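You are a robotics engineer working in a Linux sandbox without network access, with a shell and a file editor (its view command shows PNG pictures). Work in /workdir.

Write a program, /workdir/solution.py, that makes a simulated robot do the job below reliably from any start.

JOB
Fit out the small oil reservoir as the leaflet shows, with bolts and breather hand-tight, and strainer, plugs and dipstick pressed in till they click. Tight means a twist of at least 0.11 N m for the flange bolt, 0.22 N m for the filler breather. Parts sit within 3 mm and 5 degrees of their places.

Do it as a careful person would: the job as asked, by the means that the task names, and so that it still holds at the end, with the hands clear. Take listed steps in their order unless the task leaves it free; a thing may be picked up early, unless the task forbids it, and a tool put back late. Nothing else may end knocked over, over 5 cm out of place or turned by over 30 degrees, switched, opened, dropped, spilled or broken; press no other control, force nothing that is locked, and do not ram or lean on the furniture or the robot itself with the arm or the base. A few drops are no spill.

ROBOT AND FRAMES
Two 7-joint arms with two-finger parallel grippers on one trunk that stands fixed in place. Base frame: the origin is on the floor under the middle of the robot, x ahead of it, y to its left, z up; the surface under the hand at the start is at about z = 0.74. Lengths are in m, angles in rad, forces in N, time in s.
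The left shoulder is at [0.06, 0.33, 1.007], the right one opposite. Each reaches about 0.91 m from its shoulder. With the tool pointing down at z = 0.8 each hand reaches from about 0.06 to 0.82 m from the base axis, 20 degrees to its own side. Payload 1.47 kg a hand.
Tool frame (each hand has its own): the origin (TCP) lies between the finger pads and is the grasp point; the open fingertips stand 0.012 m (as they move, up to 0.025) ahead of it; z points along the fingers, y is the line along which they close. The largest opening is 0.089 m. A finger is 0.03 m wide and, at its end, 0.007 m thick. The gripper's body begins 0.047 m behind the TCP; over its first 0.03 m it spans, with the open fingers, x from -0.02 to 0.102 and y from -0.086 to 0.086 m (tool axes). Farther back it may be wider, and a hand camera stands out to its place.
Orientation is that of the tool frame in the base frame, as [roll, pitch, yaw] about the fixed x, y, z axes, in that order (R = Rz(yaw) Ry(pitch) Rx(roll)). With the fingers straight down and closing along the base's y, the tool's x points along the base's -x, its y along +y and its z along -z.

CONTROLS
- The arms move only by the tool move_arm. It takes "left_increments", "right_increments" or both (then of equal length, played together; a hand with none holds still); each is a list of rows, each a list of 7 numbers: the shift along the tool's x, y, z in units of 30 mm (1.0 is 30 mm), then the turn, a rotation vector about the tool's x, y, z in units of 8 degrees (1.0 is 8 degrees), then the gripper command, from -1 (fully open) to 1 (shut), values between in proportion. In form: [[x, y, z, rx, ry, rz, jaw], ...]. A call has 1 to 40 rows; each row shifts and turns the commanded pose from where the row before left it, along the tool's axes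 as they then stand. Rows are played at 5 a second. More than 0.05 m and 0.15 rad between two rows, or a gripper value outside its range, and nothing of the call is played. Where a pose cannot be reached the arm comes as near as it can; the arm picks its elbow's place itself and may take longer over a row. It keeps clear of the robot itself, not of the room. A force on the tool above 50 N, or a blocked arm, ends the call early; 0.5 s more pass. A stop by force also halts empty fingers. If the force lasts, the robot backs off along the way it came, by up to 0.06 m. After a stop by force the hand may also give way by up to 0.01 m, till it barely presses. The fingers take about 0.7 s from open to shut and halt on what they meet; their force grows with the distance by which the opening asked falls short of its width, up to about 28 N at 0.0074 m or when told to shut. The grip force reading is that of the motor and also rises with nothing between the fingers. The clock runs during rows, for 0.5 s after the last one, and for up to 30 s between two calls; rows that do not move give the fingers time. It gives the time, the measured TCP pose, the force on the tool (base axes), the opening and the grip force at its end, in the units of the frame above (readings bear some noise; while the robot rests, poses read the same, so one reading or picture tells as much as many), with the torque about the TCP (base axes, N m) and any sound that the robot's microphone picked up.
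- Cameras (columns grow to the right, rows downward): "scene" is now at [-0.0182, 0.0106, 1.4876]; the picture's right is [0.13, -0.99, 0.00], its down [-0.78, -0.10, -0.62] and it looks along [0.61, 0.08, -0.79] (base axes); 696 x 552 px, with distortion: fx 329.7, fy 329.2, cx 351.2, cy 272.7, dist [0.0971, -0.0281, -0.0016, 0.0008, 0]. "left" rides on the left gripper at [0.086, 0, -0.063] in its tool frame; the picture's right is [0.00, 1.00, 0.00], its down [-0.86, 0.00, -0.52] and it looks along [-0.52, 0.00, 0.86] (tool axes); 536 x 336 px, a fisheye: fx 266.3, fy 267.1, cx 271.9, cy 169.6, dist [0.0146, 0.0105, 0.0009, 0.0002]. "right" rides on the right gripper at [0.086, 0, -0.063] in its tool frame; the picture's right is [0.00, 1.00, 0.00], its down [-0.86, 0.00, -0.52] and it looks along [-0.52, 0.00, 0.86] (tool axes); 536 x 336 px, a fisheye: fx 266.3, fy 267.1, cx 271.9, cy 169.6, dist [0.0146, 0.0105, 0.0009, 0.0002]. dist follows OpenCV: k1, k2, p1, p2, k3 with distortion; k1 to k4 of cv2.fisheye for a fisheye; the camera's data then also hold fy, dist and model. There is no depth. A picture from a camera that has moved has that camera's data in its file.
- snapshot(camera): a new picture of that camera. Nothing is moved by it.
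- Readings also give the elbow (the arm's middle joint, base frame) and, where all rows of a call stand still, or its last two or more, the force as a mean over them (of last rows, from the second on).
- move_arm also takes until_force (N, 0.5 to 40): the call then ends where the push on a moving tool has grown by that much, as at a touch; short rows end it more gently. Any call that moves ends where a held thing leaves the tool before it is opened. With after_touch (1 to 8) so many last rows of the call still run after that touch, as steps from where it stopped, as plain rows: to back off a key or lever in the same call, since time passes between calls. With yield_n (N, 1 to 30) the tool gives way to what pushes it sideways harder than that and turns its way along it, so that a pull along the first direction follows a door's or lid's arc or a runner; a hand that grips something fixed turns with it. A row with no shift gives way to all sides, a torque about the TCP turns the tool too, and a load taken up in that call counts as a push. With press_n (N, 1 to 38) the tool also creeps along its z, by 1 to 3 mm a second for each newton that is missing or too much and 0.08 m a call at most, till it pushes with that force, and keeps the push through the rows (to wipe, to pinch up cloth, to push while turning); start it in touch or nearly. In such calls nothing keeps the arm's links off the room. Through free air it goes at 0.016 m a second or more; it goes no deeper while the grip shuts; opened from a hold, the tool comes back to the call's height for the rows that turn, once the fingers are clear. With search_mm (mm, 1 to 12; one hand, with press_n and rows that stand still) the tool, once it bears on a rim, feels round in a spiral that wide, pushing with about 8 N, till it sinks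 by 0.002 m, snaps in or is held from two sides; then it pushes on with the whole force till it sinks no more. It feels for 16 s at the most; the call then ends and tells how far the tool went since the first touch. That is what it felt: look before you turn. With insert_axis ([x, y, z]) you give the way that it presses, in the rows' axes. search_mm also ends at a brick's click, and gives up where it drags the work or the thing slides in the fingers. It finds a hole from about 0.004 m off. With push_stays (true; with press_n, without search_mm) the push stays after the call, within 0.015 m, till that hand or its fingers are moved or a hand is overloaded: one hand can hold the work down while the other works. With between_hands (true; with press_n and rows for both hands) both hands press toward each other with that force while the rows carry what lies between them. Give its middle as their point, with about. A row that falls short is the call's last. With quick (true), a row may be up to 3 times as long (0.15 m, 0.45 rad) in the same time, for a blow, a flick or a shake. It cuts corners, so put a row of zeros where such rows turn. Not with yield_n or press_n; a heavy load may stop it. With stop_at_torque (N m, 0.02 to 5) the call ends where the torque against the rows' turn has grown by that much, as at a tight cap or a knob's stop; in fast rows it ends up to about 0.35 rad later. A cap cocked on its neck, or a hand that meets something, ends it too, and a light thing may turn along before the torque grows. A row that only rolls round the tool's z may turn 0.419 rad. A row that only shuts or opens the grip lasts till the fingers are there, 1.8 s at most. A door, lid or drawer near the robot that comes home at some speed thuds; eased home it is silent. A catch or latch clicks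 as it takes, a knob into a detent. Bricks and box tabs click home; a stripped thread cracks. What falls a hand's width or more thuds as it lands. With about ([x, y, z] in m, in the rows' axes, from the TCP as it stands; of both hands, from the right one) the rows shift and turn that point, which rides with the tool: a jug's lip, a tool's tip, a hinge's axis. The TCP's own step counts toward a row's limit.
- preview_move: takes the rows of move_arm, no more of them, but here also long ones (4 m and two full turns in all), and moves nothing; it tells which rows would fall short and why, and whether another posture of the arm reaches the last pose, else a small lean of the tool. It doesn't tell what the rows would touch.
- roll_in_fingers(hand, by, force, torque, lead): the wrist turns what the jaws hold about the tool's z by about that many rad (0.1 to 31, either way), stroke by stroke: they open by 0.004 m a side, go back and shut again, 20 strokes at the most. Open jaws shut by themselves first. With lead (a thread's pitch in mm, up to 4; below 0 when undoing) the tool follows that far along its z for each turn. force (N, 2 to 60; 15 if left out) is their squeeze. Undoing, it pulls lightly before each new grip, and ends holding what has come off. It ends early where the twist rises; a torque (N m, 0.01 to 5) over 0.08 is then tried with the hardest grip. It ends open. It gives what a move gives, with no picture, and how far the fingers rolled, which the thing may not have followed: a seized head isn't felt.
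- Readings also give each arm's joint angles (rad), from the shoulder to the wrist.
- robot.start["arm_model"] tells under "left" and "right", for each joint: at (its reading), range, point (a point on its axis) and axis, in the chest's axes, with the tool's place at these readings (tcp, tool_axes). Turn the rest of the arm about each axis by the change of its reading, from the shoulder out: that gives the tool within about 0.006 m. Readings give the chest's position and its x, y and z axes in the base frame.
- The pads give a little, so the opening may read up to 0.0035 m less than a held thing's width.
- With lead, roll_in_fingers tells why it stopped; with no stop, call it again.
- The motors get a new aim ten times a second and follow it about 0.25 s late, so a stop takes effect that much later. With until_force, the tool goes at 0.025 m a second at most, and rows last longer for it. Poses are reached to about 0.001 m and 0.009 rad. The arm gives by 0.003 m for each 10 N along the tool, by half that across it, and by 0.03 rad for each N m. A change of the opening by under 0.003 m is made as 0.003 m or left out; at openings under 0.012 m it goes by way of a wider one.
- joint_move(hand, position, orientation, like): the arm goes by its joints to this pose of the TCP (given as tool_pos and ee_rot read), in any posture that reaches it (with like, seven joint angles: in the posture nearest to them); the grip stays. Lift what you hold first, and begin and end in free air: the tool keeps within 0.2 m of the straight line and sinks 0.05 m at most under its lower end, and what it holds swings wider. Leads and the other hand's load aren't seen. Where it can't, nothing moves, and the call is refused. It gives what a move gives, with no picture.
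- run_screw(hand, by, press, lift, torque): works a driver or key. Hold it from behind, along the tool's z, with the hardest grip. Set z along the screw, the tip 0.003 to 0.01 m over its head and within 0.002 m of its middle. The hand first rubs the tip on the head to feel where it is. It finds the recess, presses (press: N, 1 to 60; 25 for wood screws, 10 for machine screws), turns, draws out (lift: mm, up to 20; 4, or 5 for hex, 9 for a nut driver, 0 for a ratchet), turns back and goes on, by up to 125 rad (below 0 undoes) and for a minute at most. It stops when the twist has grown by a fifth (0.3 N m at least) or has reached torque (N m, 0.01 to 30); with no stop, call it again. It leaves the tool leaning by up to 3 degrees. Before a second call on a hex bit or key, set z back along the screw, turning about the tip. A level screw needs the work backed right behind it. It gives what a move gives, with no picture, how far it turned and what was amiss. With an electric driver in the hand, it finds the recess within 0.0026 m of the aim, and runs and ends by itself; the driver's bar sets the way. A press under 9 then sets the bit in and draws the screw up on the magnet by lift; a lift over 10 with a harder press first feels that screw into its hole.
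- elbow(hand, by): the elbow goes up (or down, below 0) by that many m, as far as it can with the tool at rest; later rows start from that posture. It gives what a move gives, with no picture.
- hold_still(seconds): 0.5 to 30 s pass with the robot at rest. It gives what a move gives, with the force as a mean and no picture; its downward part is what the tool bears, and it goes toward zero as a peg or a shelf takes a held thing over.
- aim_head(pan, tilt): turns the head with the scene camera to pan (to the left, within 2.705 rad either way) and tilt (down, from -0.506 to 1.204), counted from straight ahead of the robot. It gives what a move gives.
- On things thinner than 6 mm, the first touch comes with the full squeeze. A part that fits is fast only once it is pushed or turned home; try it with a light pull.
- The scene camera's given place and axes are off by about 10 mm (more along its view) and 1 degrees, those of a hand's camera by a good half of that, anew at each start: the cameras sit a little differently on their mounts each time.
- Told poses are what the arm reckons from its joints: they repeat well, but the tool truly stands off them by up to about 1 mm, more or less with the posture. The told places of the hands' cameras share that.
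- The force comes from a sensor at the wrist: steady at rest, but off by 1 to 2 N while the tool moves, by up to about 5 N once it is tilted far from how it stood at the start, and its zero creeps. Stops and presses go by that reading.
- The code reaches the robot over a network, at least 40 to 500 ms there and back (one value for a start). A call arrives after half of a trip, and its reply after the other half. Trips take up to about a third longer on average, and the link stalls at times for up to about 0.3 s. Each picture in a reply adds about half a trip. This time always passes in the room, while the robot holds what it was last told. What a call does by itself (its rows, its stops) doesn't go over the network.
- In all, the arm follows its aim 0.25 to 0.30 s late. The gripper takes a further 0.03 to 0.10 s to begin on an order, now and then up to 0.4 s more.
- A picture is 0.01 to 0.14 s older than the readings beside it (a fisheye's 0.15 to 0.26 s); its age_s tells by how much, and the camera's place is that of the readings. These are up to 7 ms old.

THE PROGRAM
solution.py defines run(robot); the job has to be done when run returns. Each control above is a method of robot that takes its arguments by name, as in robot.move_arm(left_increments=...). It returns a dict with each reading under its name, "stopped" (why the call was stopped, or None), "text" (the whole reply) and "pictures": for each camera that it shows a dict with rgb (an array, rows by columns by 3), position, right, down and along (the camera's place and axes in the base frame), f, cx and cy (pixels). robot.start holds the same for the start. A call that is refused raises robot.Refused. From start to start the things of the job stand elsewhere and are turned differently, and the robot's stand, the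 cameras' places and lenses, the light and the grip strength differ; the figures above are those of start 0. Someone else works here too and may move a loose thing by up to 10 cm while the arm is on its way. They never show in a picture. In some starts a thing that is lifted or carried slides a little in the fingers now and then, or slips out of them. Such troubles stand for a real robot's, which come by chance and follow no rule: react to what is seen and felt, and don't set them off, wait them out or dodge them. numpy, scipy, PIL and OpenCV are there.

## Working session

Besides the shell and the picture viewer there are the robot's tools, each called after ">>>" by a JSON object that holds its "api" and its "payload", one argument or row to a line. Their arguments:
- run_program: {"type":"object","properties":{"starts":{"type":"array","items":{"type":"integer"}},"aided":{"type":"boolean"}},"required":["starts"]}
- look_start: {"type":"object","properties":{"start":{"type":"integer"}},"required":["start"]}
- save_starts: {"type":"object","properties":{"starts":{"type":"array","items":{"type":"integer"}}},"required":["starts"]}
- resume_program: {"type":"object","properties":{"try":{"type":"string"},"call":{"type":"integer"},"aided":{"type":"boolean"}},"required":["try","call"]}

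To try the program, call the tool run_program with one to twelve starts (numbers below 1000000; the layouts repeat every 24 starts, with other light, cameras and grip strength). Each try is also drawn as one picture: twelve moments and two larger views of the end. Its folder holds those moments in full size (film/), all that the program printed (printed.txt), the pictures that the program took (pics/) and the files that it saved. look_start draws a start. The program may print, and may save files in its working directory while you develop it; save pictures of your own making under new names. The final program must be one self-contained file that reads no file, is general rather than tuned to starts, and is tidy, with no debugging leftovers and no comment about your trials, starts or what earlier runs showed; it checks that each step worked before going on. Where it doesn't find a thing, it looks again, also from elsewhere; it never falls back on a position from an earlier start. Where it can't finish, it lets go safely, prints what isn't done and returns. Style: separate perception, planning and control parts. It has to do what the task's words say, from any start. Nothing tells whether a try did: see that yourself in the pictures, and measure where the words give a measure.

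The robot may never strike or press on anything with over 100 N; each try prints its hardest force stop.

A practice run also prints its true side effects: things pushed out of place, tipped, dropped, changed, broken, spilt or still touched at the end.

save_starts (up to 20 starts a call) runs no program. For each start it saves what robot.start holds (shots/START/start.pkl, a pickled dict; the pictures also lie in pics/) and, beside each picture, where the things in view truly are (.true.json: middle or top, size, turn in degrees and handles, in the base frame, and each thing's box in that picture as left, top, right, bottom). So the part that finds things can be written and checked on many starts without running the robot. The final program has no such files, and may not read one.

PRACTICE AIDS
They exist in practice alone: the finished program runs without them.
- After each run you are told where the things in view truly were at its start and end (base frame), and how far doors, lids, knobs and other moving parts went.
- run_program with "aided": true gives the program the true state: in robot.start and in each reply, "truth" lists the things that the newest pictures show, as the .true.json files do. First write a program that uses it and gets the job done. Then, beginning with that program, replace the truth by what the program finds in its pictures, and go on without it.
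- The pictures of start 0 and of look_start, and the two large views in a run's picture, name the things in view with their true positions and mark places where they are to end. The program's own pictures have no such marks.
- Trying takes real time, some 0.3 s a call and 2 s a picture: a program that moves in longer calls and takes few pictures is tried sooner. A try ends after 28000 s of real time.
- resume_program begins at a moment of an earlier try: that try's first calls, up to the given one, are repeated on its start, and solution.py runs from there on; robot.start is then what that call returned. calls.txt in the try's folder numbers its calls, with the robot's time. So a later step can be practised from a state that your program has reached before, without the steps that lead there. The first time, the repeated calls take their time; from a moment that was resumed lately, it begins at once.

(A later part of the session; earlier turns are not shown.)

```bash
cd /workdir && cat src/d_finding.py; cat dev/rec.py; cat dev/build.sh; head -5 runs/035_start330/calls.txt; grep -n -i "force\|stop" runs/035_start330/calls.txt | head -5
```

```text
def bench_tint(views, tank):
    """The colour of the bench round the reservoir, as this camera shows it."""
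    points = tank.out(grid(span(-0.22, 0.22, 0.01), span(-0.45, 0.45, 0.01), [-BENCH_BELOW_FLANGE]))
    colours = []
    for view in views:
        pixels, shown = view.shows(points, [(TANK, tank)])
        colours.append(view.sample(view.rgb, pixels[None])[0, shown])
    colours = np.vstack(colours)
    red, green, blue = np.log(colours[colours.max(1) <= max(CLIPPED, np.percentile(colours.max(1), 5))] + 8.0).T
    return np.median([red - blue, red + blue - 2 * green], 1)


def resting(kind, tilts, step):
    """The frames in which the thing can rest with these tilts, its anchor over the origin."""
    def angles(period):
        return span(0, period, step)[:-1] if period else [0]

    frames = []
    for tilt in tilts:
        for azimuth, spin in grid(angles(2 * np.pi if np.sin(tilt) > 0.01 else 0), angles(kind.period)):
            axes = about_z(azimuth) @ turn([0, tilt, 0]) @ about_z(spin)
            height = -(kind.shape.corners @ axes[2]).min() + (0 if tilt else kind.lift)
            frames.append(Frame(np.r_[-(axes @ kind.anchor)[:2], height], axes))
    return frames


class BenchMap:
    """Views laid together on level planes, to find things on the bench by their colours."""
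    CELL, COARSE = 2 * MM, 4

    def __init__(self, views, outline):
        self.views, self.low = views, outline.min(0)[:2]
        self.size = self.COARSE * np.ceil(np.ptp(outline, axis=0)[:2] / self.CELL / self.COARSE).astype(int)
        self.coarse = [low + self.CELL * (np.arange(0, size, self.COARSE) + (self.COARSE - 1) / 2)
                       for low, size in zip(self.low, self.size)]
        rim = sample_lines(outline, np.roll(outline, -1, 0), 0.01)[0]
        self.beyond = [cv2.fillPoly(np.ones(view.size[::-1], np.uint8), [np.int32(view.project(rim).clip(-4000, 4000))], 0)
                       for view in views]

    def place(self, cells):
        return self.low + self.CELL * np.asarray(cells)

    def fuse(self, images, z, screens):
        """The weighted mean of one image for each view on this plane, and where it is known."""
        points = grid(*self.coarse, [z]).reshape(*(self.size // self.COARSE), 3)
        total = weight = 0
        for view, image, beyond in zip(self.views, images, self.beyond):
            covered = np.max([beyond, *(view.silhouette(*screen) for screen in [*view.fingers, *screens])], 0)
            pixels, rays = view.project(points), view.camera.at - points
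            trust = view.in_picture(pixels) * (0.3 * rays[..., 2].clip(0) / (rays ** 2).sum(2)) ** 3
            u, v, trust = cv2.split(cv2.resize(np.dstack([pixels, trust]).astype(np.float32), self.size[::-1]))
            trust = trust * (cv2.remap(cv2.dilate(covered, np.ones((4, 4))), u, v, cv2.INTER_NEAREST, borderValue=1) == 0)
            total, weight = total + trust * cv2.remap(image, u, v, cv2.INTER_LINEAR), weight + trust
        return total / (weight + 1e-9), (weight > 0.06).astype(np.float32)

    def stencil(self, kind, frame):
        """The thing's painted part from above, and a band round it."""
        reach = int(np.linalg.norm(frame.out(kind.paint)[:, :2], axis=1).max() / self.CELL) + 8
        inside = np.zeros((2 * reach + 1,) * 2, np.float32)
        for solid in kind.shape.solids[kind.painted]:
            cells = np.round(frame.out(solid.corners)[:, 1::-1] / self.CELL + reach).astype(np.int32)
            cv2.fillConvexPoly(inside, cv2.convexHull(cells), 1)
        apart = ndimage.distance_transform_edt(inside == 0)
        return inside, np.float32((apart > 1.5) & (apart < 6))

    def spot(self, kind, z, screens, count):
        """The likeliest frames of the thing on a top at this height."""
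        images = [view.likeness(kind.tint) for view in self.views]
        frames, scores, planes = resting(kind, kind.tilts, np.clip(9 * MM / kind.radius, 5 * DEG, 60 * DEG)), [], {}
        for frame in frames:
            height = round((frame.out(kind.anchor)[2] + frame.out(kind.paint)[:, 2].max()) / 2 / 0.004) * 0.004
            if height not in planes:
                like, known = self.fuse(images, z + height, screens)
                planes[height] = like * known, known
            inside, band = self.stencil(kind, frame)
            means = [cv2.filter2D(planes[height][0], -1, part, borderType=cv2.BORDER_CONSTANT)
                     / np.maximum(cv2.filter2D(planes[height][1], -1, part, borderType=cv2.BORDER_CONSTANT), least * part.sum())
                     for part, least in ((inside, 0.75), (band, 0.3))]
            scores.append(means[0] - means[1])
        best, which = np.max(scores, 0), np.argmax(scores, 0)
        found = []
        while len(found) < count and best.max() > 0.2:
            cell = np.unravel_index(best.argmax(), best.shape)
            found.append(frames[which[cell]].moved(np.r_[self.place(cell), z]))
            cv2.circle(best, (int(cell[1]), int(cell[0])), int(1.5 * min(kind.radius, 0.06) / self.CELL), 0, -1)
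        return found


@dataclass
class Sighting:
    """A thing's place, with how well its colour and its edges bear that out (0 to 1)."""
    frame: Frame
    colour: float
    edges: float

    @property
    def score(self):
        return (self.colour + 2 * self.edges) / 3

    @property
    def gone(self):
        return self.edges < 0.2 and self.colour < 0.6


def sighting(kind, views, frame, screens):
    colours = []
    for view in views:
        pixels, shown = view.shows(frame.out(kind.swatches), screens)
        colours += [*view.sample(view.likeness(kind.tint), pixels[None])[0, shown]]
    return Sighting(frame, sum(colours) / max(len(colours), 10), share_seen(views, kind.shape, frame, screens))


def best_views(kind, views, frame, screens, count):
    """The views that show the thing largest."""
    sizes = np.array([view.shows(frame.out(kind.swatches), screens)[1].mean() / np.linalg.norm(view.camera.at - frame.at)
                      for view in views])
    return [views[i] for i in np.argsort(-sizes)[:count] if sizes[i] > 0.3 * sizes.max()]


def refine(kind, views, frame, screens):
    """Fit a resting thing closely. One that stands on an end is kept plumb."""
    lean = 0.06 if np.sin(frame.tilt) > 0.01 else 0
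    return fit(views, kind.shape, frame, np.diag([2 * MM, 2 * MM, 1 * MM, lean, lean, 0.06]), screens)


def merit(views, shape, frame, screens):
    return search(views, shape, [frame], np.zeros((1, 3)), screens)[0]


def rough_fits(kind, views, frames, reach, lifts, screens):
    """The thing's best placements from these starting frames, shifted sideways by up to `reach` and up by `lifts`:
    the very best, and the best of each other way in which its axis may point."""
    pixel = min(view.pixel_at(frames[0].at) for view in views)
    shifts = grid(*[span(-reach, reach, max(1.6 * pixel, reach / 10))] * 2, lifts)
    tries = sorted((search(views, kind.shape, [frame], shifts, screens) for frame in frames), key=lambda found: -found[0])
    rivals = []
    for _, frame in tries:
        if all(frame.axis @ rival.axis < np.cos(35 * DEG) for rival in rivals):
            rivals.append(frame)
    return {*rivals[:6], *(frame for _, frame in tries[:3])}


def best_fit(kind, views, frames, screens):
    return max((refine(kind, views, frame, screens) for frame in frames),
               key=lambda frame: merit(views, kind.shape, frame, screens))


def upright_fit(kind, views, rough, z, reach, lifts, screens):
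    """The best placement of a thing that only stands upright, within `reach` of its rough one or of a quarter turn of it."""
    yaws = np.add.outer(span(-reach, reach, max(2 * MM, reach / 10)) / kind.radius, np.arange(0, kind.period - 0.1, np.pi / 2))
    middle = np.r_[rough.out(kind.anchor)[:2], z + kind.lift + kind.half_height + kind.anchor[2]]
    frames = [Frame(middle, about_z(rough.yaw + yaw)) @ Frame(-kind.anchor) for yaw in yaws.ravel()]
    return best_fit(kind, views, rough_fits(kind, views, frames or [rough], reach, lifts, screens), screens)


def recognise(kind, views, rough, z, screens, lifts=(0,), tilts=None):
    """Find out how a thing rests on a top at height z, or `lifts` over it, near its rough place."""
    if len(kind.tilts) > 1:
        spot = np.r_[rough.out(kind.anchor)[:2], z]
        frames = [frame.moved(spot) for frame in resting(kind, tilts or kind.tilts, 20 * DEG)]
        coarse = [view.shrunk(np.clip(ROUGH_RADIUS * view.pixel_at(spot) / kind.shape.radius, 0.33, 1)) for view in views]
        frames = rough_fits(kind, coarse, frames, max(8 * MM, 0.45 * kind.shape.radius), lifts, screens)
        frames = [refine(kind, coarse, frame, screens) for frame in frames]
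        return sighting(kind, views, best_fit(kind, views, frames, screens), screens)
    wide = [kind.radius / 4, kind.radius / 8] if kind.radius > 0.1 else [max(kind.radius / 5, 8 * MM)]
    for reach in (*wide, 8 * MM):
        rough = upright_fit(kind, views, rough, z, reach, lifts, screens)
    return sighting(kind, views, rough, screens)


def recognise_leaflet(views, spots, z, screens):
    """Fit the leaflet from these rough places, at first in views so coarse that they do not show its print."""
    for reach, scale in ((52 * MM, 0.27), (26 * MM, 0.54), (8 * MM, 1)):
        coarse = [view.shrunk(scale) for view in views]
        spots = [upright_fit(LEAFLET, coarse, spot, z, reach, [0], screens) for spot in spots]
    return sighting(LEAFLET, views, best_fit(LEAFLET, views, spots, screens), screens)


def fit_in_hand(kind, view, held, screens):
    """Where the held thing is in the tool's axes, allowing for a slide and a spin, and the share of its edges seen."""
    across, still, wide = view.tool.axes[:, 1], np.zeros(3), kind.radius > 0.05
    along = np.cross(across, UP)
    shifts = grid(span(-2 * MM, 10 * MM, 0.5 * MM), span(-3 * MM, 3 * MM, 1 * MM) if wide else [0]) @ np.array([-UP, along])
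    frames = [view.tool @ held @ Frame(still, about_z(spin)) for spin in (span(-20, 20, 1) * DEG if wide else [0])]
    frame = search([view], kind.shape, frames, shifts, screens)[1]
    freedoms = np.array([[*along * 0.7 * MM, *still], [*across * 0.5 * MM, *still], [*UP * 3 * MM, *still],
                         [*still, *across * 0.01], [*still, *frame.axis * 0.06]])
    frame = fit([view], kind.shape, frame, freedoms, screens)
    return view.tool.inverse() @ frame, share_seen([view], kind.shape, frame, screens)


def fit_offered(kind, views, frame, screens):
    """Where a part that one hand offers to the other is, as both cameras show it, and the share of its edges seen."""
    shifts = grid(*[span(-3 * MM, 3 * MM, 0.75 * MM)] * 2, span(-8 * MM, 3 * MM, 0.75 * MM))
    frame = search(views, kind.shape, [frame], shifts, screens)[1]
    frame = fit(views, kind.shape, frame, np.diag([1 * MM] * 3 + [0.03] * 3), screens)
    return frame, share_seen(views, kind.shape, frame, screens)


@dataclass(eq=False)
class Thing:
    kind: Kind
    frame: Frame = None     # where it was last known to be
    known: bool = False     # whether it is still taken to be there
    seat: Seat = None       # on which it has been put
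    done: bool = False      # whether it has been made fast there and checked
    turned: float = 0       # how far it has been screwed in
    setbacks: int = 0       # how often a trip with it has failed
    failed: tuple = ()      # the headings with which the fingers did not get hold of it
    doubts: int = 0         # how often a passing look has missed it


class Scene:
    """What is known of the bench and of the things on it."""
    SEEN = 0.40     # the score from which a sighting counts
    # The order of looking: large things first. Kinds that look alike vie for the same spots.
    TIERS = [(LEAFLET,), (GASKET,), (COVER,), (HOLDER,), (STAND,), (DIPSTICK,), (STRAINER, BREATHER),
             (SCREEN, BLUE_PLUG, RED_PLUG), (BOLT,)]

    def __init__(self, tank):
        self.tank = tank
        self.things = [Thing(kind) for tier in self.TIERS for kind in tier
                       for _ in range(len(BOLT_HOLES) if kind is BOLT else 1)]
        self.rest = []          # the shape and frame of the gasket's rest
        self.mistakes = []      # kinds and places at which a close look found nothing

    @property
    def z(self):
        return self.tank.at[2] - BENCH_BELOW_FLANGE

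    @property
    def outline(self):
        return self.tank.out(BENCH_TOP)

    def all(self, kind):
        return [thing for thing in self.things if thing.kind is kind]

    def solids(self, *leaving_out):
        """The shape and frame of everything whose place is known."""
        return [(TANK, self.tank), *self.rest,
                *((thing.kind.shape, thing.frame) for thing in self.things if thing.known and thing not in leaving_out)]

    def lost(self, *kinds):
        return [thing for thing in self.things if not thing.known and (not kinds or thing.kind in kinds)]

    def find(self, views):
        """Look for the lost things in these views."""
        chart = BenchMap(views, self.outline)
        for tier in self.TIERS:
            seen = [(kind, found) for kind in tier if self.lost(kind) for found in self.candidates(kind, chart)]
            for kind, found in sorted(seen, key=lambda pair: -self.credit(*pair)):
                taken = any(other.known and np.linalg.norm(other.frame.at - found.frame.at) < 1.5 * kind.radius
                            for other in self.things if other.kind in tier)
                if self.lost(kind) and not taken and self.credit(kind, found) > self.SEEN:
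                    self.record(self.lost(kind)[0], found.frame)

    def candidates(self, kind, chart):
        screens, feet = self.solids(), self.tank.out(np.array([(*at, -112) for at in FEET_AT]) * MM)
        spots = chart.spot(kind, self.z, screens, len(self.lost(kind)) + 2)
        if kind is LEAFLET and spots:
            return [recognise_leaflet(chart.views, spots, self.z, screens)]
        if kind is DIPSTICK:
            spots += [stand.frame for stand in self.all(STAND) if stand.known]
        if kind is BOLT:        # its colour does not set it off from the reservoir's feet
            spots += map(Frame, feet)
        seen = []
        for spot in spots:
            by_foot = np.linalg.norm(feet - spot.at, axis=1).min() < 0.03
            if views := best_views(kind, chart.views, spot, screens, 3):
                seen.append(recognise(kind, views, spot, self.z, screens, (0, 12 * MM) if by_foot else (0,)))
        return [found for found in seen if self.plausible(kind, found.frame)]

    def plausible(self, kind, frame):
        """Whether a thing can rest like this: outside the reservoir's walls and feet, and on its end if on a foot."""
        corners = frame.out(kind.shape.corners)
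        perched = corners[:, 2].min() > self.z + 8 * MM and np.sin(frame.tilt) > 0.1
        return not perched and TANK.contains(self.tank.into(corners)).mean() < 0.15

    def credit(self, kind, found):
        """A sighting's score, less something for each time that a close look there found nothing."""
        return found.score - 0.1 * sum(kind is other and np.linalg.norm(at - found.frame.at) < 0.01
                                       for other, at in self.mistakes)

    def record(self, thing, frame):
        if thing.frame and np.linalg.norm(frame.at - thing.frame.at) > 0.015:
            thing.failed = ()
        thing.frame, thing.known = frame, True
        if thing.kind is GASKET and not self.rest:
            self.rest = [(REST.shape, Frame(np.r_[frame.at[:2], self.z + REST.half_height], frame.axes))]

    def distrust(self, thing):
        thing.known = False
        self.mistakes.append((thing.kind, thing.frame.at))

    def measure(self, thing, views):
        """Find the thing exactly in close views of it. Tells whether it is there."""
        kind, screens = thing.kind, self.solids(thing)
        below = thing.frame.out(kind.shape.corners)[:, 2].min()
        top = below if below > self.z + 0.04 else self.z
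        lifts = span(-kind.lift, 0 if kind.lift else 24 * MM, 3 * MM)
        found = recognise(kind, views, thing.frame, top, screens, lifts)
        if kind.low_grips and (found.score < 0.52 or found.frame.tilt > 10 * DEG):
            propped = recognise(kind, views, thing.frame, top, screens, lifts[:3], tuple(span(20, 160, 20) * DEG))
            found = max(found, propped, key=lambda one: one.score - 0.02 * (one is propped))
        note('measured', kind.name, found.colour, found.edges)
        thing.frame = found.frame
        if found.score < self.SEEN:
            self.distrust(thing)
        return thing.known

    def sight_seat(self, views, tank, seat, hiding=()):
        """The reservoir's frame, corrected by what these views show round the seat."""
        cover = self.all(COVER)[0]
        if seat.on_cover:
            shape, local, screens = COVER.shape, Frame(cover.seat.home), self.solids(cover)
        else:
            shape, local, screens = TANK, Frame(np.zeros(3)), self.solids()[1:]
        frame = fit(views, shape, tank @ local, np.diag([1.5 * MM, 1.5 * MM, 0, 0, 0, 0.008]), [*screens, *hiding])
        return frame @ local.inverse()

    def find_on_seat(self, thing, seat, views, tank):
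        """Tells whether these views show the part sitting on this seat, and if so, takes note of how."""
        kind, screens = thing.kind, self.solids(thing)
        spins = span(0, kind.period, 10 * DEG)[:-1] if kind.period and not seat.keyed else [0]
        frames = [tank @ Frame(seat.home, about_z(spin)) for spin in spins]
        shifts = grid(*[span(-1 * MM, 1 * MM, 1 * MM)] * 2, span(-1 * MM, seat.bears + 2 * MM, 1 * MM))
        frame = search(views, kind.shape, frames, shifts, screens)[1]
        frame = fit(views, kind.shape, frame, np.diag([0.5 * MM, 0.5 * MM, 1 * MM, 0, 0, 0.03]), screens)
        found, off = sighting(kind, views, frame, screens), tank.into(frame.at) - seat.home
        note('on seat', kind.name, found.colour, found.edges, off * 1e3, truth=(kind, frame))
        if found.edges < 0.3 or found.colour < 0.3 or np.hypot(*off[:2]) > 3 * MM or off[2] > seat.bears + 3 * MM:
            return False
        self.record(thing, Frame(tank.out(seat.home), frame.axes))
        return True

    def notice_changes(self, views, *leaving_out):
        """Forget the places of loose things that these views show to be gone. Tells whether there were any."""
        gone = []
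        for thing in self.things:
            if not thing.known or thing.seat or thing in leaving_out or thing.kind is LEAFLET or thing.doubts > 1:
                continue
            screens, points = self.solids(thing), thing.frame.out(thing.kind.swatches)
            showing = [view for view in views if view.shows(points, screens)[1].mean() > 0.6
                       and np.linalg.norm(view.camera.at - thing.frame.at) < 0.3]
            if showing:
                frame = refine(thing.kind, showing, thing.frame, screens)
                if sighting(thing.kind, showing, frame, screens).gone:
                    gone.append(thing)
        for thing in gone:
            thing.known, thing.doubts = False, thing.doubts + 1
        return bool(gone)


# ---------------------------------------------------------------- development recorder
import pickle as _pickle, time as _time
CAP=2600
class _Enough(BaseException): pass
class _Recorder:
    def __init__(s,robot):
        s._r=robot; s.start=robot.start; s.Refused=robot.Refused; s.log=[]; s.last=robot.start; s.n=0; s.calls=open('trace.txt','w'); s.tag=''; s.truth=[]
    def held(s,r,h):
        if not r.get('truth') or r[h+'_finger_gap']>.06: return ''
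        F=Frame(np.array(r[h+'_tool_pos']),Rotation.from_euler('xyz',r[h+'_ee_rot']).as_matrix())
        T=[t for t in r['truth'] if _NAMES.get(t['name'])==s.part]
        if not T: return ''
        t=min(T,key=lambda t:np.linalg.norm(t['centre']-F.at))
        return 'PART %s %s %s tilt %s'%(s.part,t['centre'],np.round(F.into(np.array(t['centre']))*1e3,1).tolist(),t.get('tilt'))
    part=''
    def __getattr__(s,name):
        def f(**k):
            s.n+=1
            try: r=getattr(s._r,name)(**k)
            except s.Refused as e:
                print(s.n,name,'REFUSED',e,file=s.calls,flush=True); raise
            if name=='snapshot':
                c=k['camera']; s.log.append(dict(pic={**r['pictures'][c],'rgb':cv2.imencode('.png',r['pictures'][c]['rgb'])[1]},cam=c,tag=s.tag,truth=r.get('truth'),state={a:b for a,b in s.last.items() if a not in('pictures','truth','arm_model','text')},n=s.n))
                print(s.n,'snapshot',c,'#%d'%(len(s.log)-1),s.tag,file=s.calls,flush=True)
            else:
                s.last=r
                if r['clock']>CAP: raise _Enough()
                h=k.get('hand') or ('left' if 'left_increments' in k else 'right')
                o={a:(round(b,3) if isinstance(b,float) else b) for a,b in k.items() if 'increments' not in a and a not in('hand','like','position','orientation','insert_axis')}
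                x={a:str(b)[:70 if a=='stopped' else 160] for a,b in r.items() if b is not None and not a.startswith(('stopped in','left_','right_','chest','head','pictures','truth','text','clock','stops so')) and 'joints allow' not in a}
                print(s.n,r['clock'],name[:5],h[0],len(k.get(h+'_increments',[])),o or '',r[h+'_tool_pos'],r[h+'_ee_rot'],'F',r[h+'_wrist_force'],'T',r[h+'_torque'],'g',r[h+'_finger_gap'],'q',np.round(r[h+'_joint angles'],1).tolist(),x or '',s.held(r,h),file=s.calls,flush=True)
            return r
        return f
_NAMES={'suction strainer':'strainer','cork gasket':'gasket','cover plate':'cover','flange bolt':'bolt','filler screen':'screen','filler breather':'breather','blue port plug':'blue plug','red port plug':'red plug','dipstick':'dipstick','dipstick stand':'dipstick stand','bolt holder':'holder'}
def note(*a,truth=None):
    out=[x if isinstance(x,(str,bool)) else np.round(np.array(x,float),3 if np.ndim(x)==0 else 2 if np.abs(x).max()<1 else 1).tolist() for x in a]
    if truth and REC.log and REC.log[-1]['truth']:
        T=[t for t in REC.log[-1]['truth'] if _NAMES.get(t['name'])==truth[0].name]
        if T:
            t=min(T,key=lambda t:np.linalg.norm(t['centre']-truth[1].at)); out+=['err',np.round((truth[1].at-t['centre'])*1e3,1).tolist(),'tilt %.0f/%d'%(truth[1].tilt/DEG,t['tilt'])]
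    print('##',REC.n,REC.last['clock'],'#%d'%(len(REC.log)-1),*out,file=REC.calls,flush=True)
_print=print
def print(*a,**k):
    if 'file' not in k: _print('##',REC.n,REC.last['clock'],'#%d'%(len(REC.log)-1),*a,file=REC.calls,flush=True); a=('[%d]'%REC.n,*a)
    if 'file' in k or not str(a[1:2]).startswith("('Trying"): _print(*a,**k)
_Fitter=Fitter
class Fitter(_Fitter):
    def __init__(s,r): global FIT; FIT=s; super().__init__(r)
    def pick(s,hand,thing,move,views):
        REC.part=thing.kind.name; super().pick(hand,thing,move,views); g=hand.grasp; REC.tag='gripped'; hand.look(); REC.log[-1]['held']=(g.kind.name,g.held.at,g.held.axes); REC.tag=''
        note('gripped',g.held.at*1e3,g.lean/DEG)
    def check_grasp(s,hand):
        g=hand.grasp
        try: return super().check_grasp(hand)
        finally: REC.log[-1]['held']=(g.kind.name,g.held.at,g.held.axes)
_look=Hand.look
def _look2(s):
    v=_look(s); REC.log[-1].update(mount=s.mount,bench_tint=s.bench_tint,tank=s.tank and (s.tank.at,s.tank.yaw),things=[(t.kind.name,t.frame.at,t.frame.axes,t.known) for t in FIT.scene.things if t.frame is not None]); return v
Hand.look=_look2
_run=run
def run(robot):
    global REC
    REC=_Recorder(robot); t=_time.process_time()
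    try: _run(REC)
    except _Enough: print('CUT OFF')
    finally:
        _pickle.dump(REC.log,open('log.pkl','wb')); print('cpu',round(_time.process_time()-t),'pictures',len(REC.log))
#!/bin/bash
# build.sh [extra file] ; "final" leaves the recorder and the notes out
cd /workdir
if [ "$1" = final ]; then cat src/*.py | grep -v '^ *note(' > solution.py
elif [ -n "$1" ]; then cat src/*.py $1 dev/rec.py > solution.py
else cat src/*.py dev/rec.py > solution.py; fi
python3 -c "import ast;ast.parse(open('/workdir/solution.py').read())"; wc -l solution.py
1 3.5 s joint_move
2 7.1 s joint_move
3 8.2 s aim_head
4 8.3 s snapshot
5 12.7 s move_arm
```

```bash
cd /workdir && sed -n 48,172p src/f_grasping.py
```

```text
    """Rows of x, z (tool axes) and cost: where on the pads the grip's middle may lie, for this lean of the part."""
    tip, axis = fingertip(grip.width), np.array([np.sin(degrees * DEG), -np.cos(degrees * DEG)])
    spots = grid(span(-0.018, 0.018, 1 * MM), tip - span(-0.003, 0.021, 0.5 * MM))

    def inside_pad(along, across):
        points = spots[:, None] + along[:, None] * axis + across[:, None] * [-axis[1], axis[0]]
        return np.minimum(15 * MM - np.abs(points[..., 0]), tip - points[..., 1])

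    along = span(-grip.length / 2, grip.length / 2, 0.25 * MM)
    contact = (inside_pad(along, 0 * along) > 1 * MM).mean(1) * grip.length
    usable = contact > min(0.45 * grip.length, 7 * MM) + (0.008 if grip.length > 0.03 else 0)
    for solid in kind.shape.solids if not grip.middle[0] else ():
        low, high = solid.bottom[0, 2] - grip.middle[2], solid.top[0, 2] - grip.middle[2]
        proud = np.linalg.norm(solid.corners[:, :2], axis=1).max() ** 2 - (grip.width / 2) ** 2
        if proud > 1e-6 and not low < 0 < high:
            along, across = grid(span(low, high, 2 * MM), span(-1, 1, 0.25) * np.sqrt(proud)).T
            usable &= inside_pad(along, across).max(1) < -1.5 * MM
    ends = (np.array([-1, 1]) * kind.half_height - grip.middle[2]) * axis[1]
    usable &= spots[:, 1] + ends.min() - kind.radius * abs(axis[0]) * bool(kind.low_grips) > -0.040
    patch = grid(span(-grip.length / 2, grip.length / 2, 0.5 * MM), span(-1, 1, 0.25) * min(grip.width / 4, 7 * MM))
    costs = 1.5 * (inside_pad(*patch.T) < 1 * MM).mean(1) + 25 * np.abs(spots[:, 0]) + 5 * (tip - spots[:, 1])
    rows, chosen = np.c_[spots, costs][usable], []
    columns = np.round(rows[:, 0] / (3 * MM))
    for column in np.unique(columns):
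        same = rows[columns == column]
        same = same[np.argsort(same[:, 2])]
        depths = np.unique(same[same[:, 1] >= same[0, 1], 1])       # from the best one to the shallowest
        chosen += [same[same[:, 1] == z][0] for z in np.unique(depths[np.linspace(0, len(depths) - 1, 4).astype(int)])]
    return np.reshape(chosen, (-1, 3))


def cheapest_first(costs, rest_of, batch=150):
    """Yield (cost, index) by rising cost; `rest_of` gives for some indices the part of it that is slow to work out."""
    order, waiting = np.argsort(costs), []
    for first in range(0, len(order), batch):
        some = order[first:first + batch]
        waiting = sorted([*waiting, *zip(costs[some] + rest_of(some), some)])
        bound = costs[order[first + batch]] if first + batch < len(order) else np.inf
        while waiting and waiting[0][0] < bound:
            yield waiting.pop(0)


@dataclass
class Move:
    """A pose of one arm at which it takes or leaves a part."""
    arm: Arm
    pose: np.ndarray
    grasp: Grasp
    cost: float
    slack: float = 10 * MM      # by how much the jaws stand wider than the part


HEADINGS = np.arange(24) * 15 * DEG
LEANS = [0, 5, -5, 10, -10, 15, -15, 20, -20, 25, -25, 30, -30, 37, 45, 52, 60]     # degrees


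def attitudes(frame, grip):
    """The headings from which a resting thing can be gripped, each with the thing's tilt toward it
    and the angle by which the pads miss its flats."""
    if np.sin(frame.tilt) > 0.1:
        return [(bearing(frame.axis), frame.tilt, 0), (bearing(frame.axis) + np.pi, -frame.tilt, 0)]
    if not grip.spins:
        return [(heading, frame.tilt, 0) for heading in HEADINGS]
    misses = np.array([0, -12, 12, -24, 24]) * DEG if grip.widest > grip.width else [0]
    return [(frame.yaw - spin + miss, frame.tilt, abs(miss)) for spin in grip.spins for miss in misses]


def bad_luck(thing, heading):
    """The cost of trying a heading again that has failed."""
    return sum(abs(wrap(heading - failed)) < 20 * DEG for failed in thing.failed)


def picks(arm, terrain, thing, grips, max_lean=np.inf):
    """Yield the ways of taking the thing where it rests, the cheapest first.

    `max_lean` bounds the lean that the hand will need to hold it upright.
    """
    frame, options = thing.frame, []
    for index, grip in enumerate(grips):
        for heading, tilt, miss in attitudes(frame, grip):
            toll, extra = (0.5 + miss, grip.widest - grip.width) if miss else (0, 0)
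            toll += bad_luck(thing, heading)
            options += [(x, 0, z, heading, lean * DEG, toll + cost + abs(lean) * DEG + 0.4 * (slack < 0.02), slack + extra, index)
                        for lean in LEANS if abs(lean * DEG + tilt) <= max_lean
                        for x, z, cost in placements(thing.kind, grip, round(lean + tilt / DEG)) for slack in (0.02, 0.009)]
    if not options:
        return
    options = np.array(options)
    middles = frame.out(np.array([grip.middle for grip in grips]))
    poses = poses_holding(options[:, :3], middles[options[:, 7].astype(int)], options[:, 3], options[:, 4])
    rise = 0.1 if thing.kind is DIPSTICK else 0.05

    def rest_of(some):
        costs = np.zeros(len(some))
        for slack in np.unique(options[some, 6]):
            same = options[some, 6] == slack
            costs[same] = rate(arm, terrain, poses[some[same]], Grasp(thing.kind, grips[0], frame).cloud(slack), rise)
        return costs

    for cost, i in cheapest_first(options[:, 5], rest_of):
        grasp = Grasp(thing.kind, grips[int(options[i, 7])], tool_frame(poses[i]).inverse() @ frame, poses[i, 4:])
        yield Move(arm, poses[i], grasp, cost, options[i, 6])


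def free_grasps(kind, max_lean):
    """Every way of holding a part by its fitting grip, with its cost, the cheapest first."""
    grip, grasps = kind.grips[0], []
    for lean in (lean for lean in LEANS if abs(lean) * DEG <= max_lean):
        axes = tool_axes([0, 0, 0, 0, lean * DEG, 0]).T
        grasps += [(cost + abs(lean) * DEG, Grasp(kind, grip, Frame(np.array([x, 0, z]) - axes @ grip.middle, axes)))
                   for x, z, cost in placements(kind, grip, lean)]
    return sorted(grasps, key=lambda pair: pair[0])


def rate_seat(arm, terrain, tank, seat, grasp, headings):
    """The poses that hold the part home on its seat with these headings, and their costs."""
    poses = grasp.poses(tank.out(seat.home), headings)
    return poses, rate(arm, terrain, poses, grasp.cloud(0.011), seat.clear + 0.012, seat.well)


def plan_put(arm, terrain, tank, seat, grasp, swing=0):
    """The best way, if there is one, of putting the held part on its seat, coming with this swing of the hand."""
    if abs(grasp.lean) > seat.max_lean + 3 * DEG:
        return None
    headings = tank.yaw - grasp.spin + np.array([0, np.pi]) if seat.keyed else HEADINGS
```

```bash
cd /workdir && cat src/b_shapes.py; cat dev/tr.sh dev/show.py
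```

```text
# ======================================================================================
# The known shapes (their measures in mm)
# ======================================================================================

BOLT_HOLES = [(50.8, 46.8), (-50.8, -46.8), (50.8, -46.8), (-50.8, 46.8)]    # crosswise
DOWELS = [(55, 0), (-55, 0)]
BLUE_PORT, RED_PORT, DIPSTICK_PORT = (43.8, -103.8), (-43.8, -103.8), (0, 103.7)
BENCH_BELOW_FLANGE = 136 * MM

# The reservoir's origin is the middle of its flange's face. It is bolted to the bench.
BENCH_TOP = block(-250, 440, -600, 600, -137, -136).top
FLANGE = block(-66, 66, -62, 62, -5, 0)
PORTS = [drum(14.2, -5, 7.3, *BLUE_PORT), drum(11.8, -5, 7.3, *RED_PORT), drum(10.5, -5, 10.4, *DIPSTICK_PORT)]
FEET_AT = grid([-77.5, 77.5], [-148, 148])
FEET = [solid for x, y in FEET_AT
        for solid in (block(x - 13, x + 13, y - 13, y + 13, -136, -132), drum(9, -132, -124, x, y))]
TANK = Shape(
    [FLANGE, *PORTS, *FEET, *(drum(3, 0, 13.4, *at) for at in DOWELS), block(-88, 88, -135, 135, -136, -5),
     block(-99, -88, -12, 12, -136, -105), block(-26, 26, 135, 148, -100, -35)],
    drawn=[],
    marks=[FLANGE.top, ring(42, 0), *(ring(5.1, 0, *at) for at in BOLT_HOLES), *(port.top for port in PORTS),
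           ring(9.7, 7.3, *BLUE_PORT), ring(7.2, 7.3, *RED_PORT), ring(7.9, 10.4, *DIPSTICK_PORT),
           ring(20.3, -4.9, *BLUE_PORT), ring(17.9, -4.9, *RED_PORT)], step=3 * MM)


@dataclass(frozen=True, eq=False)
class Grip:
    """A stretch of a thing, along its axis, that the pads may close on."""
    middle: np.ndarray
    length: float
    width: float
    spins: tuple = ()       # the thing's turns, from the hand's heading, at which it fits the pads; none if round
    give: float = 4 * MM    # by how much the jaws may shut beyond its width

    @property
    def widest(self):
        """Its width across the corners, if it is a hexagon."""
        return self.width * (1.155 if len(self.spins) == 6 else 1)


def stretch(z0, z1, width, spins=(), x=0):
    return Grip(np.array([x, 0, (z0 + z1) / 2]) * MM, (z1 - z0) * MM, width * MM, tuple(spins))


@dataclass(frozen=True, eq=False)
class Kind:
    """A sort of loose thing. Its origin is half way up its axis."""
    name: str
    shape: Shape
    tint: tuple                         # how its colour differs from the bench's, see View.tints
    painted: slice = field(default_factory=lambda: slice(None))     # the solids that have this colour
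    period: float = 0                   # the turn about its axis after which it looks the same; 0 if round
    tilts: tuple = (0,)                 # of its axis, in the ways that it can rest
    lift: float = 0                     # how high it stands on its own support
    grips: tuple = ()                   # by which it is fitted
    low_grips: tuple = ()               # by which it is handed over when it does not stand upright

    @cached_property
    def half_height(self):
        return -self.shape.corners[:, 2].min()

    @cached_property
    def paint(self):
        return np.vstack([solid.corners for solid in self.shape.solids[self.painted]])

    @cached_property
    def anchor(self):
        """The middle of its painted part."""
        return (self.paint.min(0) + self.paint.max(0)) / 2

    @cached_property
    def radius(self):
        """Of its painted part, round its axis."""
        return np.linalg.norm((self.paint - self.anchor)[:, :2], axis=1).max()

    @cached_property
    def swatches(self):
        """Points at which its colour is sure to show."""
        points = Shape(self.shape.solids[self.painted], step=self.shape.step).samples[0]
        return points + unit(self.anchor - points) * (2.5 * MM + 0.05 * self.radius)


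def plate_holes(z):
    return [*(ring(5.5, z, *at) for at in BOLT_HOLES), *(ring(3.6, z, *at) for at in DOWELS)]


def plug(name, tint, shank, collar, knob):
    return Kind(name, Shape([drum(shank, -12, -2.3), drum(collar, -2.3, 0), drum(knob, 0, 12)]), tint,
                tilts=(0, 62 * DEG, 97.6 * DEG, np.pi),
                grips=(stretch(0, 12, 2 * knob),), low_grips=(stretch(-12, -2.3, 2 * shank),))


def leaflet_slice(z0, z1):
    """A layer of the leaflet, which leans back on its prop."""
    return Solid(*(block(-210, 210, -96.5 + 0.504 * (z + 132.5), 96.5, z, z + 1).bottom for z in (z0, z1)))


STEEL = (-0.34, 0.09)
FLATS = np.arange(6) * 60 * DEG
STRAINER = Kind(
    "strainer", Shape([drum(21, -40, -22), drum(20.3, -22, 18), drum(21, 18, 23.5), hexagon(22, 23.5, 40)],
                      [ring(10, -40)], step=3 * MM),
    STEEL, period=60 * DEG, tilts=(0, 90 * DEG, np.pi),
    grips=(stretch(23.5, 40, 22, FLATS),), low_grips=(stretch(-19, 13, 42, FLATS),))
GASKET = Kind(
    "gasket", Shape([block(-66, 66, -62, 62, -1.5, 1.5)], [ring(42, 1.5), *plate_holes(1.5)], step=4 * MM),
    (0.26, 0.03), period=np.pi, lift=14 * MM,
    grips=tuple(stretch(-4, 3, 26.8, (-90 * DEG, 90 * DEG), x) for x in (-52.6, 52.6)))
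COVER = Kind(
    "cover", Shape([block(-66, 66, -62, 62, -13, -10), drum(16.5, -10, 13)],
                   [ring(12, 13), ring(27, -9), *plate_holes(-10)], step=4 * MM),
    STEEL, slice(1), np.pi, grips=(stretch(-6, 13, 33),))
BOLT = Kind(
    "bolt", Shape([drum(3.3, -11.75, -8, top_radius=5), drum(5, -8, -0.25), drum(10.5, -0.25, 1.75),
                   hexagon(17, 1.75, 11.75)]),
    STEEL, slice(2, 4), 60 * DEG, (0, 61 * DEG, 101 * DEG, np.pi),
    grips=(stretch(1.75, 11.75, 17, FLATS),), low_grips=(stretch(-9, -0.25, 10, FLATS),))
SCREEN = Kind(
    "screen", Shape([drum(10.3, -18, 10), drum(15.2, 10, 17)], [ring(10, 17)]),
    (0.6, -0.41), tilts=(0, 79 * DEG, np.pi), grips=(stretch(10, 17, 30.4),), low_grips=(stretch(-18, 6, 20.6),))
BREATHER = Kind(
    "breather", Shape([drum(24, -23, -2.3), hexagon(45.6, -2.3, 13), drum(21, 13, 19), drum(21, 19, 23, top_radius=18)],
                      [ring(14, 23), ring(18.5, -23)], step=3 * MM),
    STEEL, slice(1, 4), 60 * DEG, (0, 93 * DEG, np.pi),
    grips=(stretch(-2.3, 13, 45.6, FLATS),), low_grips=(stretch(-23, -6, 48, FLATS),))
BLUE_PLUG = plug("blue plug", (-1.35, 0.26), 9.2, 13.8, 12.2)
RED_PLUG = plug("red plug", (0.95, 1.1), 6.5, 11.3, 9.7)
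DIPSTICK = Kind(
    "dipstick", Shape([drum(1.7, -56, 22), drum(7, 22, 32), drum(11, 32, 35), drum(8.5, 35, 41),
                       drum(12, 41, 54.5), drum(12, 54.5, 56, top_radius=10.7)]),
    (0.93, -0.9), slice(2, 6), tilts=(0, 84.5 * DEG), lift=12 * MM,
    grips=(stretch(44, 55, 24),), low_grips=(stretch(22, 32, 15),))
STAND = Kind("dipstick stand", Shape([drum(29, -50, -40), drum(10.5, -40, 50)], step=3 * MM), STEEL, slice(1))
HOLDER = Kind("holder", Shape([block(-90, 90, -46, 46, -11, 11)],
                              [*(ring(6, 11, x, -22) for x in (-66, -22, 22, 66)), ring(8.3, 11, -44, 24),
                               ring(10.8, 11, 22, 24)], step=5 * MM), (0.085, -0.012), period=2 * np.pi)
REST = Kind("gasket rest", Shape([block(-72, 72, 26, 40, -7, 7), block(-72, 72, -40, -26, -7, 7),
                                  block(-9, 9, -26, 26, -7, -2)]), HOLDER.tint)
LEAFLET = Kind("leaflet", Shape([block(-210, 210, -95, -50, -132.5, -132), *map(leaflet_slice, *np.add.outer(
    [0, 26.5], np.arange(-132.5, 132, 26.5)))], drawn=[], step=10 * MM, marks=[np.array(
        [[-210, -96.5, -132.5], [210, -96.5, -132.5], [210, 37, 132.5], [-210, 37, 132.5]]) * MM]),
    STEEL, slice(1), 2 * np.pi)


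@dataclass(frozen=True, eq=False)
class Seat:
    """Where a part goes, in the reservoir's axes. Heights are those of the part over its home."""
    kind: Kind
    home: np.ndarray
    bears: float            # at this height it first bears, once it has found its way in
    clear: float            # at this height it is clear of everything beneath it
    max_lean: float         # of the hand that brings it
    well: float = 0         # how far the fingers may dip below the flange's face
    keyed: bool = False     # it goes on square with the flange
    on_cover: bool = False
    clicks: bool = False
    tight: float = 0        # the twist (N m) that it has to be screwed to
    lead: float = 0         # of its thread, for each turn

    def height(self, turned):
        """How high the part stands once it has been screwed in by this angle."""
        return self.bears - self.lead * turned / (2 * np.pi)


def seat(kind, x, y, z, bears, clear, max_lean, well=0, **fastening):
    return Seat(kind, np.array([x, y, z]) * MM, bears * MM, clear * MM, max_lean * DEG, well * MM, **fastening)


LEAFLET_STEPS = [
    [seat(STRAINER, 0, 0, -44, 4, 98, 12, well=24, clicks=True)],
    [seat(GASKET, 0, 0, 1.5, 4, 14, 6, well=8, keyed=True)],
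    [seat(COVER, 0, 0, 16, 0, 11, 25, keyed=True)],
    [seat(BOLT, *hole, 6, 4.5, 12, 30, on_cover=True, tight=0.11, lead=1.5 * MM) for hole in BOLT_HOLES],
    [seat(SCREEN, 0, 0, 19, 0, 28, 35, on_cover=True)],
    [seat(BREATHER, 0, 0, 40, 4, 20, 30, on_cover=True, tight=0.22, lead=2 * MM)],
    [seat(BLUE_PLUG, *BLUE_PORT, 10, 9, 9.5, 20, clicks=True), seat(RED_PLUG, *RED_PORT, 10, 9, 9.5, 20, clicks=True)],
    [seat(DIPSTICK, *DIPSTICK_PORT, -22, 1, 89, 45, clicks=True)]]

# The gripper, in its tool frame.
OPENING = 88.7 * MM
CAMERA_AT = np.array([0.086, 0.0, -0.063])
CAMERA_DIP = 31.2 * DEG


def fingertip(gap):
    """How far the fingertips stand ahead of the TCP at this opening."""
    return np.sqrt(0.055 ** 2 - (gap / 2 - 0.0089) ** 2) - 0.02984


@lru_cache(maxsize=None)
def fingers(gap_mm):
    """The fingers and their linkage, as the hand's camera sees them."""
    inner, tip, outer = gap_mm / 2, fingertip(gap_mm * MM) / MM, 51 + 0.4 * gap_mm
    pieces = [(15, inner, inner + 7.5, tip - 10, tip), (15, inner, inner + 13, tip - 32, tip - 10),
              (17, inner, inner + 26, -47, tip - 32), (9, inner, outer, -75, tip - 52)]
    return Shape([block(-x, x, *sorted((side * y0, side * y1)), z0, z1)
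                  for x, y0, y1, z0, z1 in pieces for side in (-1, 1)], step=0.1)


def skin(solids, step):
    """Points all over the faces of these blocks."""
    points = []
    for solid in solids:
        low, high = solid.corners.min(0), solid.corners.max(0)
        cloud = grid(*(span(a, b, step) for a, b in zip(low, high)))
        points.append(cloud[(np.isclose(cloud, low) | np.isclose(cloud, high)).any(1)])
    return np.vstack(points)


def palm(z, half_x, half_y, squareness):
    """A cross-section of the gripper's body: a rectangle with rounded corners."""
    rays = level(np.arange(24) * 15 * DEG) * [half_x, half_y, 0]
    return (rays / np.linalg.norm(rays[:, :2] / [half_x, half_y], squareness, axis=1)[:, None] + [0, 0, z]) * MM


# The palm and wrist, the box on the palm's back, and the camera on its bracket.
HAND_BODY = np.vstack([
    palm(-47, 13, 26, 5), *(palm(z, *size, 5) for z, *size in np.linspace([-47, 26, 52], [-152, 37, 47], 9)),
    *(palm(z, 50, 50, 2) for z in span(-300, -165, 20)),
    skin([block(-56, -30, -17, 17, -117, -78), block(64, 105, -14, 14, -100, -55), block(35, 64, -6, 6, -130, -88)], 14 * MM)])


@lru_cache(maxsize=None)
def hand_cloud(gap_mm):
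    pieces = fingers(gap_mm).solids
    return np.vstack([skin(pieces[:4], 7.5 * MM), skin(pieces[4:], 14 * MM), HAND_BODY])

#!/bin/bash
# tr.sh RUNDIRSUFFIX from to [width]
awk -v a=$2 -v b=$3 '{n=($1=="##")?$2:$1} n>=a && n<=b' $(ls -d /workdir/runs/*_start$1 | tail -1)/trace.txt | sed -e 's/move_ //; s/, /,/g' | cut -c1-${4:-210}
# show.py START i j k ... : pictures with the believed things drawn in
exec(open('/workdir/dev/lib.py').read())
run=sorted(glob.glob(f'/workdir/runs/*_start{sys.argv[1]}'))[-1]; L=pickle.load(open(run+'/log.pkl','rb')); ims=[]
for i in map(int,sys.argv[2:]):
    d=L[i]; v=mkview(d,d.get('mount',np.zeros(6)))
    im=cv2.resize(v.rgb,None,fx=1.6,fy=1.6,interpolation=cv2.INTER_CUBIC)
    for n,at,ax,known in d.get('things',[]):
        if np.linalg.norm(at-v.camera.at)<.4:
            for u in trace(v,KN[n].shape,Frame(at,ax)).pixels[::2]: cv2.circle(im,tuple(np.round((u+.5)*1.6-.5).astype(int)),0,(0,255,0) if known else (255,0,0),-1)
    cv2.putText(im,str(i),(5,20),0,.7,(255,255,0),2); ims.append(im)
    print(i,d['cam'],[(n,np.round(at,3).tolist(),round(Frame(at,ax).tilt/DEG),k) for n,at,ax,k in d.get('things',[]) if n=='bolt' and at[2]<.8],[(t['centre'],t.get('tilt')) for t in d['truth'] or [] if 'flange bolt' in t['name'] and t['centre'][2]<.8])
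if len(ims)%2: ims.append(ims[0]*0)
cv2.imwrite('/workdir/tmp/a.png',np.vstack([np.hstack(ims[i:i+2]) for i in range(0,len(ims),2)])[...,::-1])
```

View /workdir/runs/035_start330/film.png

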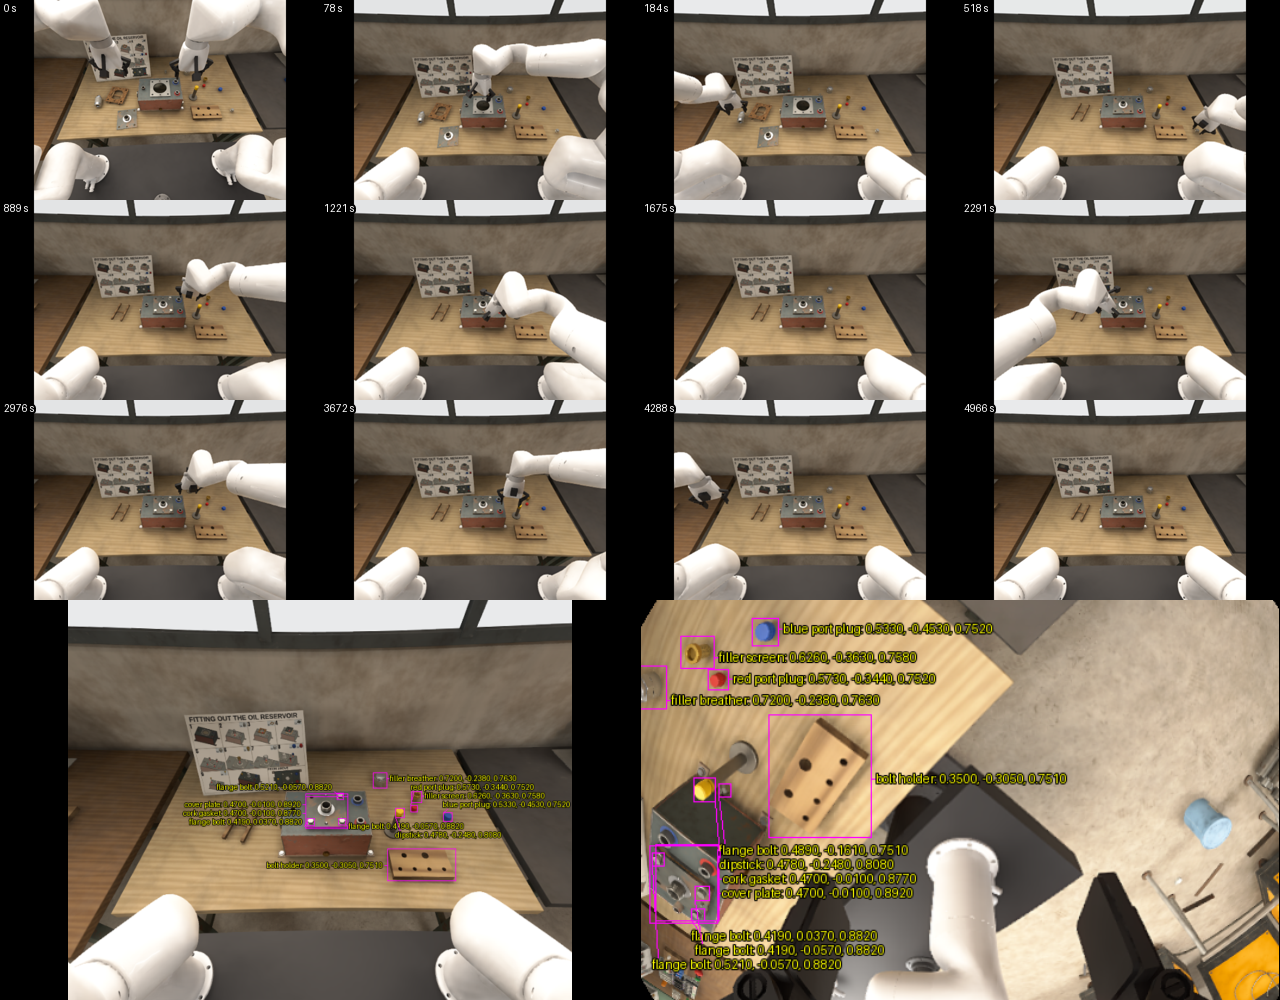

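```bash
cd /workdir && cp solution.py tmp/final_v8.py && sed -i 's/^CAP=.*/CAP=4200/' dev/rec.py && dev/build.sh
```

```text
2488 solution.py
```

>>> {"api": "run_program", "payload": {
  "starts": [330,331],
  "aided": true
}}

```text
start 330: the program ran to its end; ended at 1361 s after 629 calls; force stops 0; side effects: none; picture: runs/036_start330/film.png
truly, at the start (base frame, m): cork gasket middle [0.515, 0.295, 0.755], turned -103.0 degrees; cover plate middle [0.329, 0.209, 0.753], turned -84.0 degrees; filler screen middle [0.626, -0.363, 0.758], turned 24.0 degrees; suction strainer middle [0.463, 0.412, 0.761], turned 6.0 degrees; flange bolt middle [0.67, -0.15, 0.752], turned 59.0 degrees; flange bolt middle [0.359, -0.475, 0.752], turned 128.0 degrees; flange bolt middle [0.738, -0.065, 0.752], turned -113.0 degrees; flange bolt middle [0.429, -0.162, 0.752], turned 131.0 degrees; filler breather middle [0.72, -0.238, 0.763], turned -79.0 degrees; red port plug middle [0.573, -0.344, 0.752], turned -91.0 degrees; blue port plug middle [0.533, -0.453, 0.752], turned -1.0 degrees; dipstick middle [0.478, -0.248, 0.808], turned -81.0 degrees; gasket rest middle [0.515, 0.295, 0.747], turned -103.0 degrees; dipstick stand middle [0.478, -0.248, 0.79], turned -81.0 degrees; bolt holder middle [0.35, -0.305, 0.751], turned -90.0 degrees; leaflet middle [0.77, 0.274, 0.873], turned -84.0 degrees
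truly, at the end (base frame, m): cork gasket middle [0.47, -0.01, 0.877], turned -90.0 degrees; cover plate middle [0.47, -0.01, 0.892], turned -90.0 degrees; suction strainer middle [0.47, -0.01, 0.832], turned 60.0 degrees; flange bolt middle [0.419, 0.037, 0.882], turned 97.0 degrees; flange bolt middle [0.419, -0.057, 0.882], turned -158.0 degrees; flange bolt middle [0.521, 0.037, 0.882], turned -100.0 degrees; flange bolt middle [0.521, -0.057, 0.882], turned 159.0 degrees; filler breather middle [0.47, -0.01, 0.916], turned -65.0 degrees; red port plug middle [0.426, -0.114, 0.886], turned -61.0 degrees; blue port plug middle [0.514, -0.114, 0.886], turned 44.0 degrees; dipstick middle [0.47, 0.094, 0.854], turned -53.0 degrees; bolt holder middle [0.35, -0.305, 0.751], turned -90.0 degrees
[629] All parts are fitted.
[629] cpu 207 pictures 103

start 331: the program ran to its end; ended at 1392 s after 636 calls; force stops 0; side effects: none; picture: runs/036_start331/film.png
truly, at the start (base frame, m): cork gasket middle [0.478, 0.266, 0.755], turned -105.0 degrees; cover plate middle [0.307, 0.093, 0.753], turned 5.0 degrees; filler screen middle [0.269, -0.058, 0.758], turned -125.0 degrees; suction strainer middle [0.312, 0.329, 0.761], turned 167.0 degrees; flange bolt middle [0.668, -0.089, 0.752], turned 64.0 degrees; flange bolt middle [0.539, -0.435, 0.752], turned 75.0 degrees; flange bolt middle [0.393, -0.465, 0.752], turned -136.0 degrees; flange bolt middle [0.575, -0.311, 0.752], turned 162.0 degrees; filler breather middle [0.248, -0.29, 0.763], turned -137.0 degrees; red port plug middle [0.35, -0.018, 0.752], turned 108.0 degrees; blue port plug middle [0.341, -0.08, 0.752], turned -64.0 degrees; dipstick middle [0.592, -0.252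, 0.808], turned -87.0 degrees; bolt holder middle [0.35, -0.305, 0.751], turned -90.0 degrees; dipstick stand middle [0.592, -0.252, 0.79], turned -87.0 degrees; gasket rest middle [0.478, 0.266, 0.747], turned -105.0 degrees
truly, at the end (base frame, m): cork gasket middle [0.47, -0.01, 0.877], turned -90.0 degrees; cover plate middle [0.47, -0.01, 0.892], turned -90.0 degrees; filler screen middle [0.47, -0.009, 0.895], turned -140.0 degrees; flange bolt middle [0.419, -0.057, 0.882], turned 83.0 degrees; flange bolt middle [0.419, 0.037, 0.882], turned 143.0 degrees; flange bolt middle [0.521, 0.037, 0.882], turned -68.0 degrees; flange bolt middle [0.521, -0.057, 0.882], turned -173.0 degrees; filler breather middle [0.47, -0.01, 0.916], turned -158.0 degrees; red port plug middle [0.426, -0.114, 0.886], turned 92.0 degrees; blue port plug middle [0.514, -0.114, 0.886], turned -79.0 degrees; dipstick middle [0.47, 0.094, 0.854], turned -57.0 degrees; bolt holder middle [0.35, -0.305, 0.751], turned -90.0 degrees
[636] All parts are fitted.
[636] cpu 205 pictures 102
```

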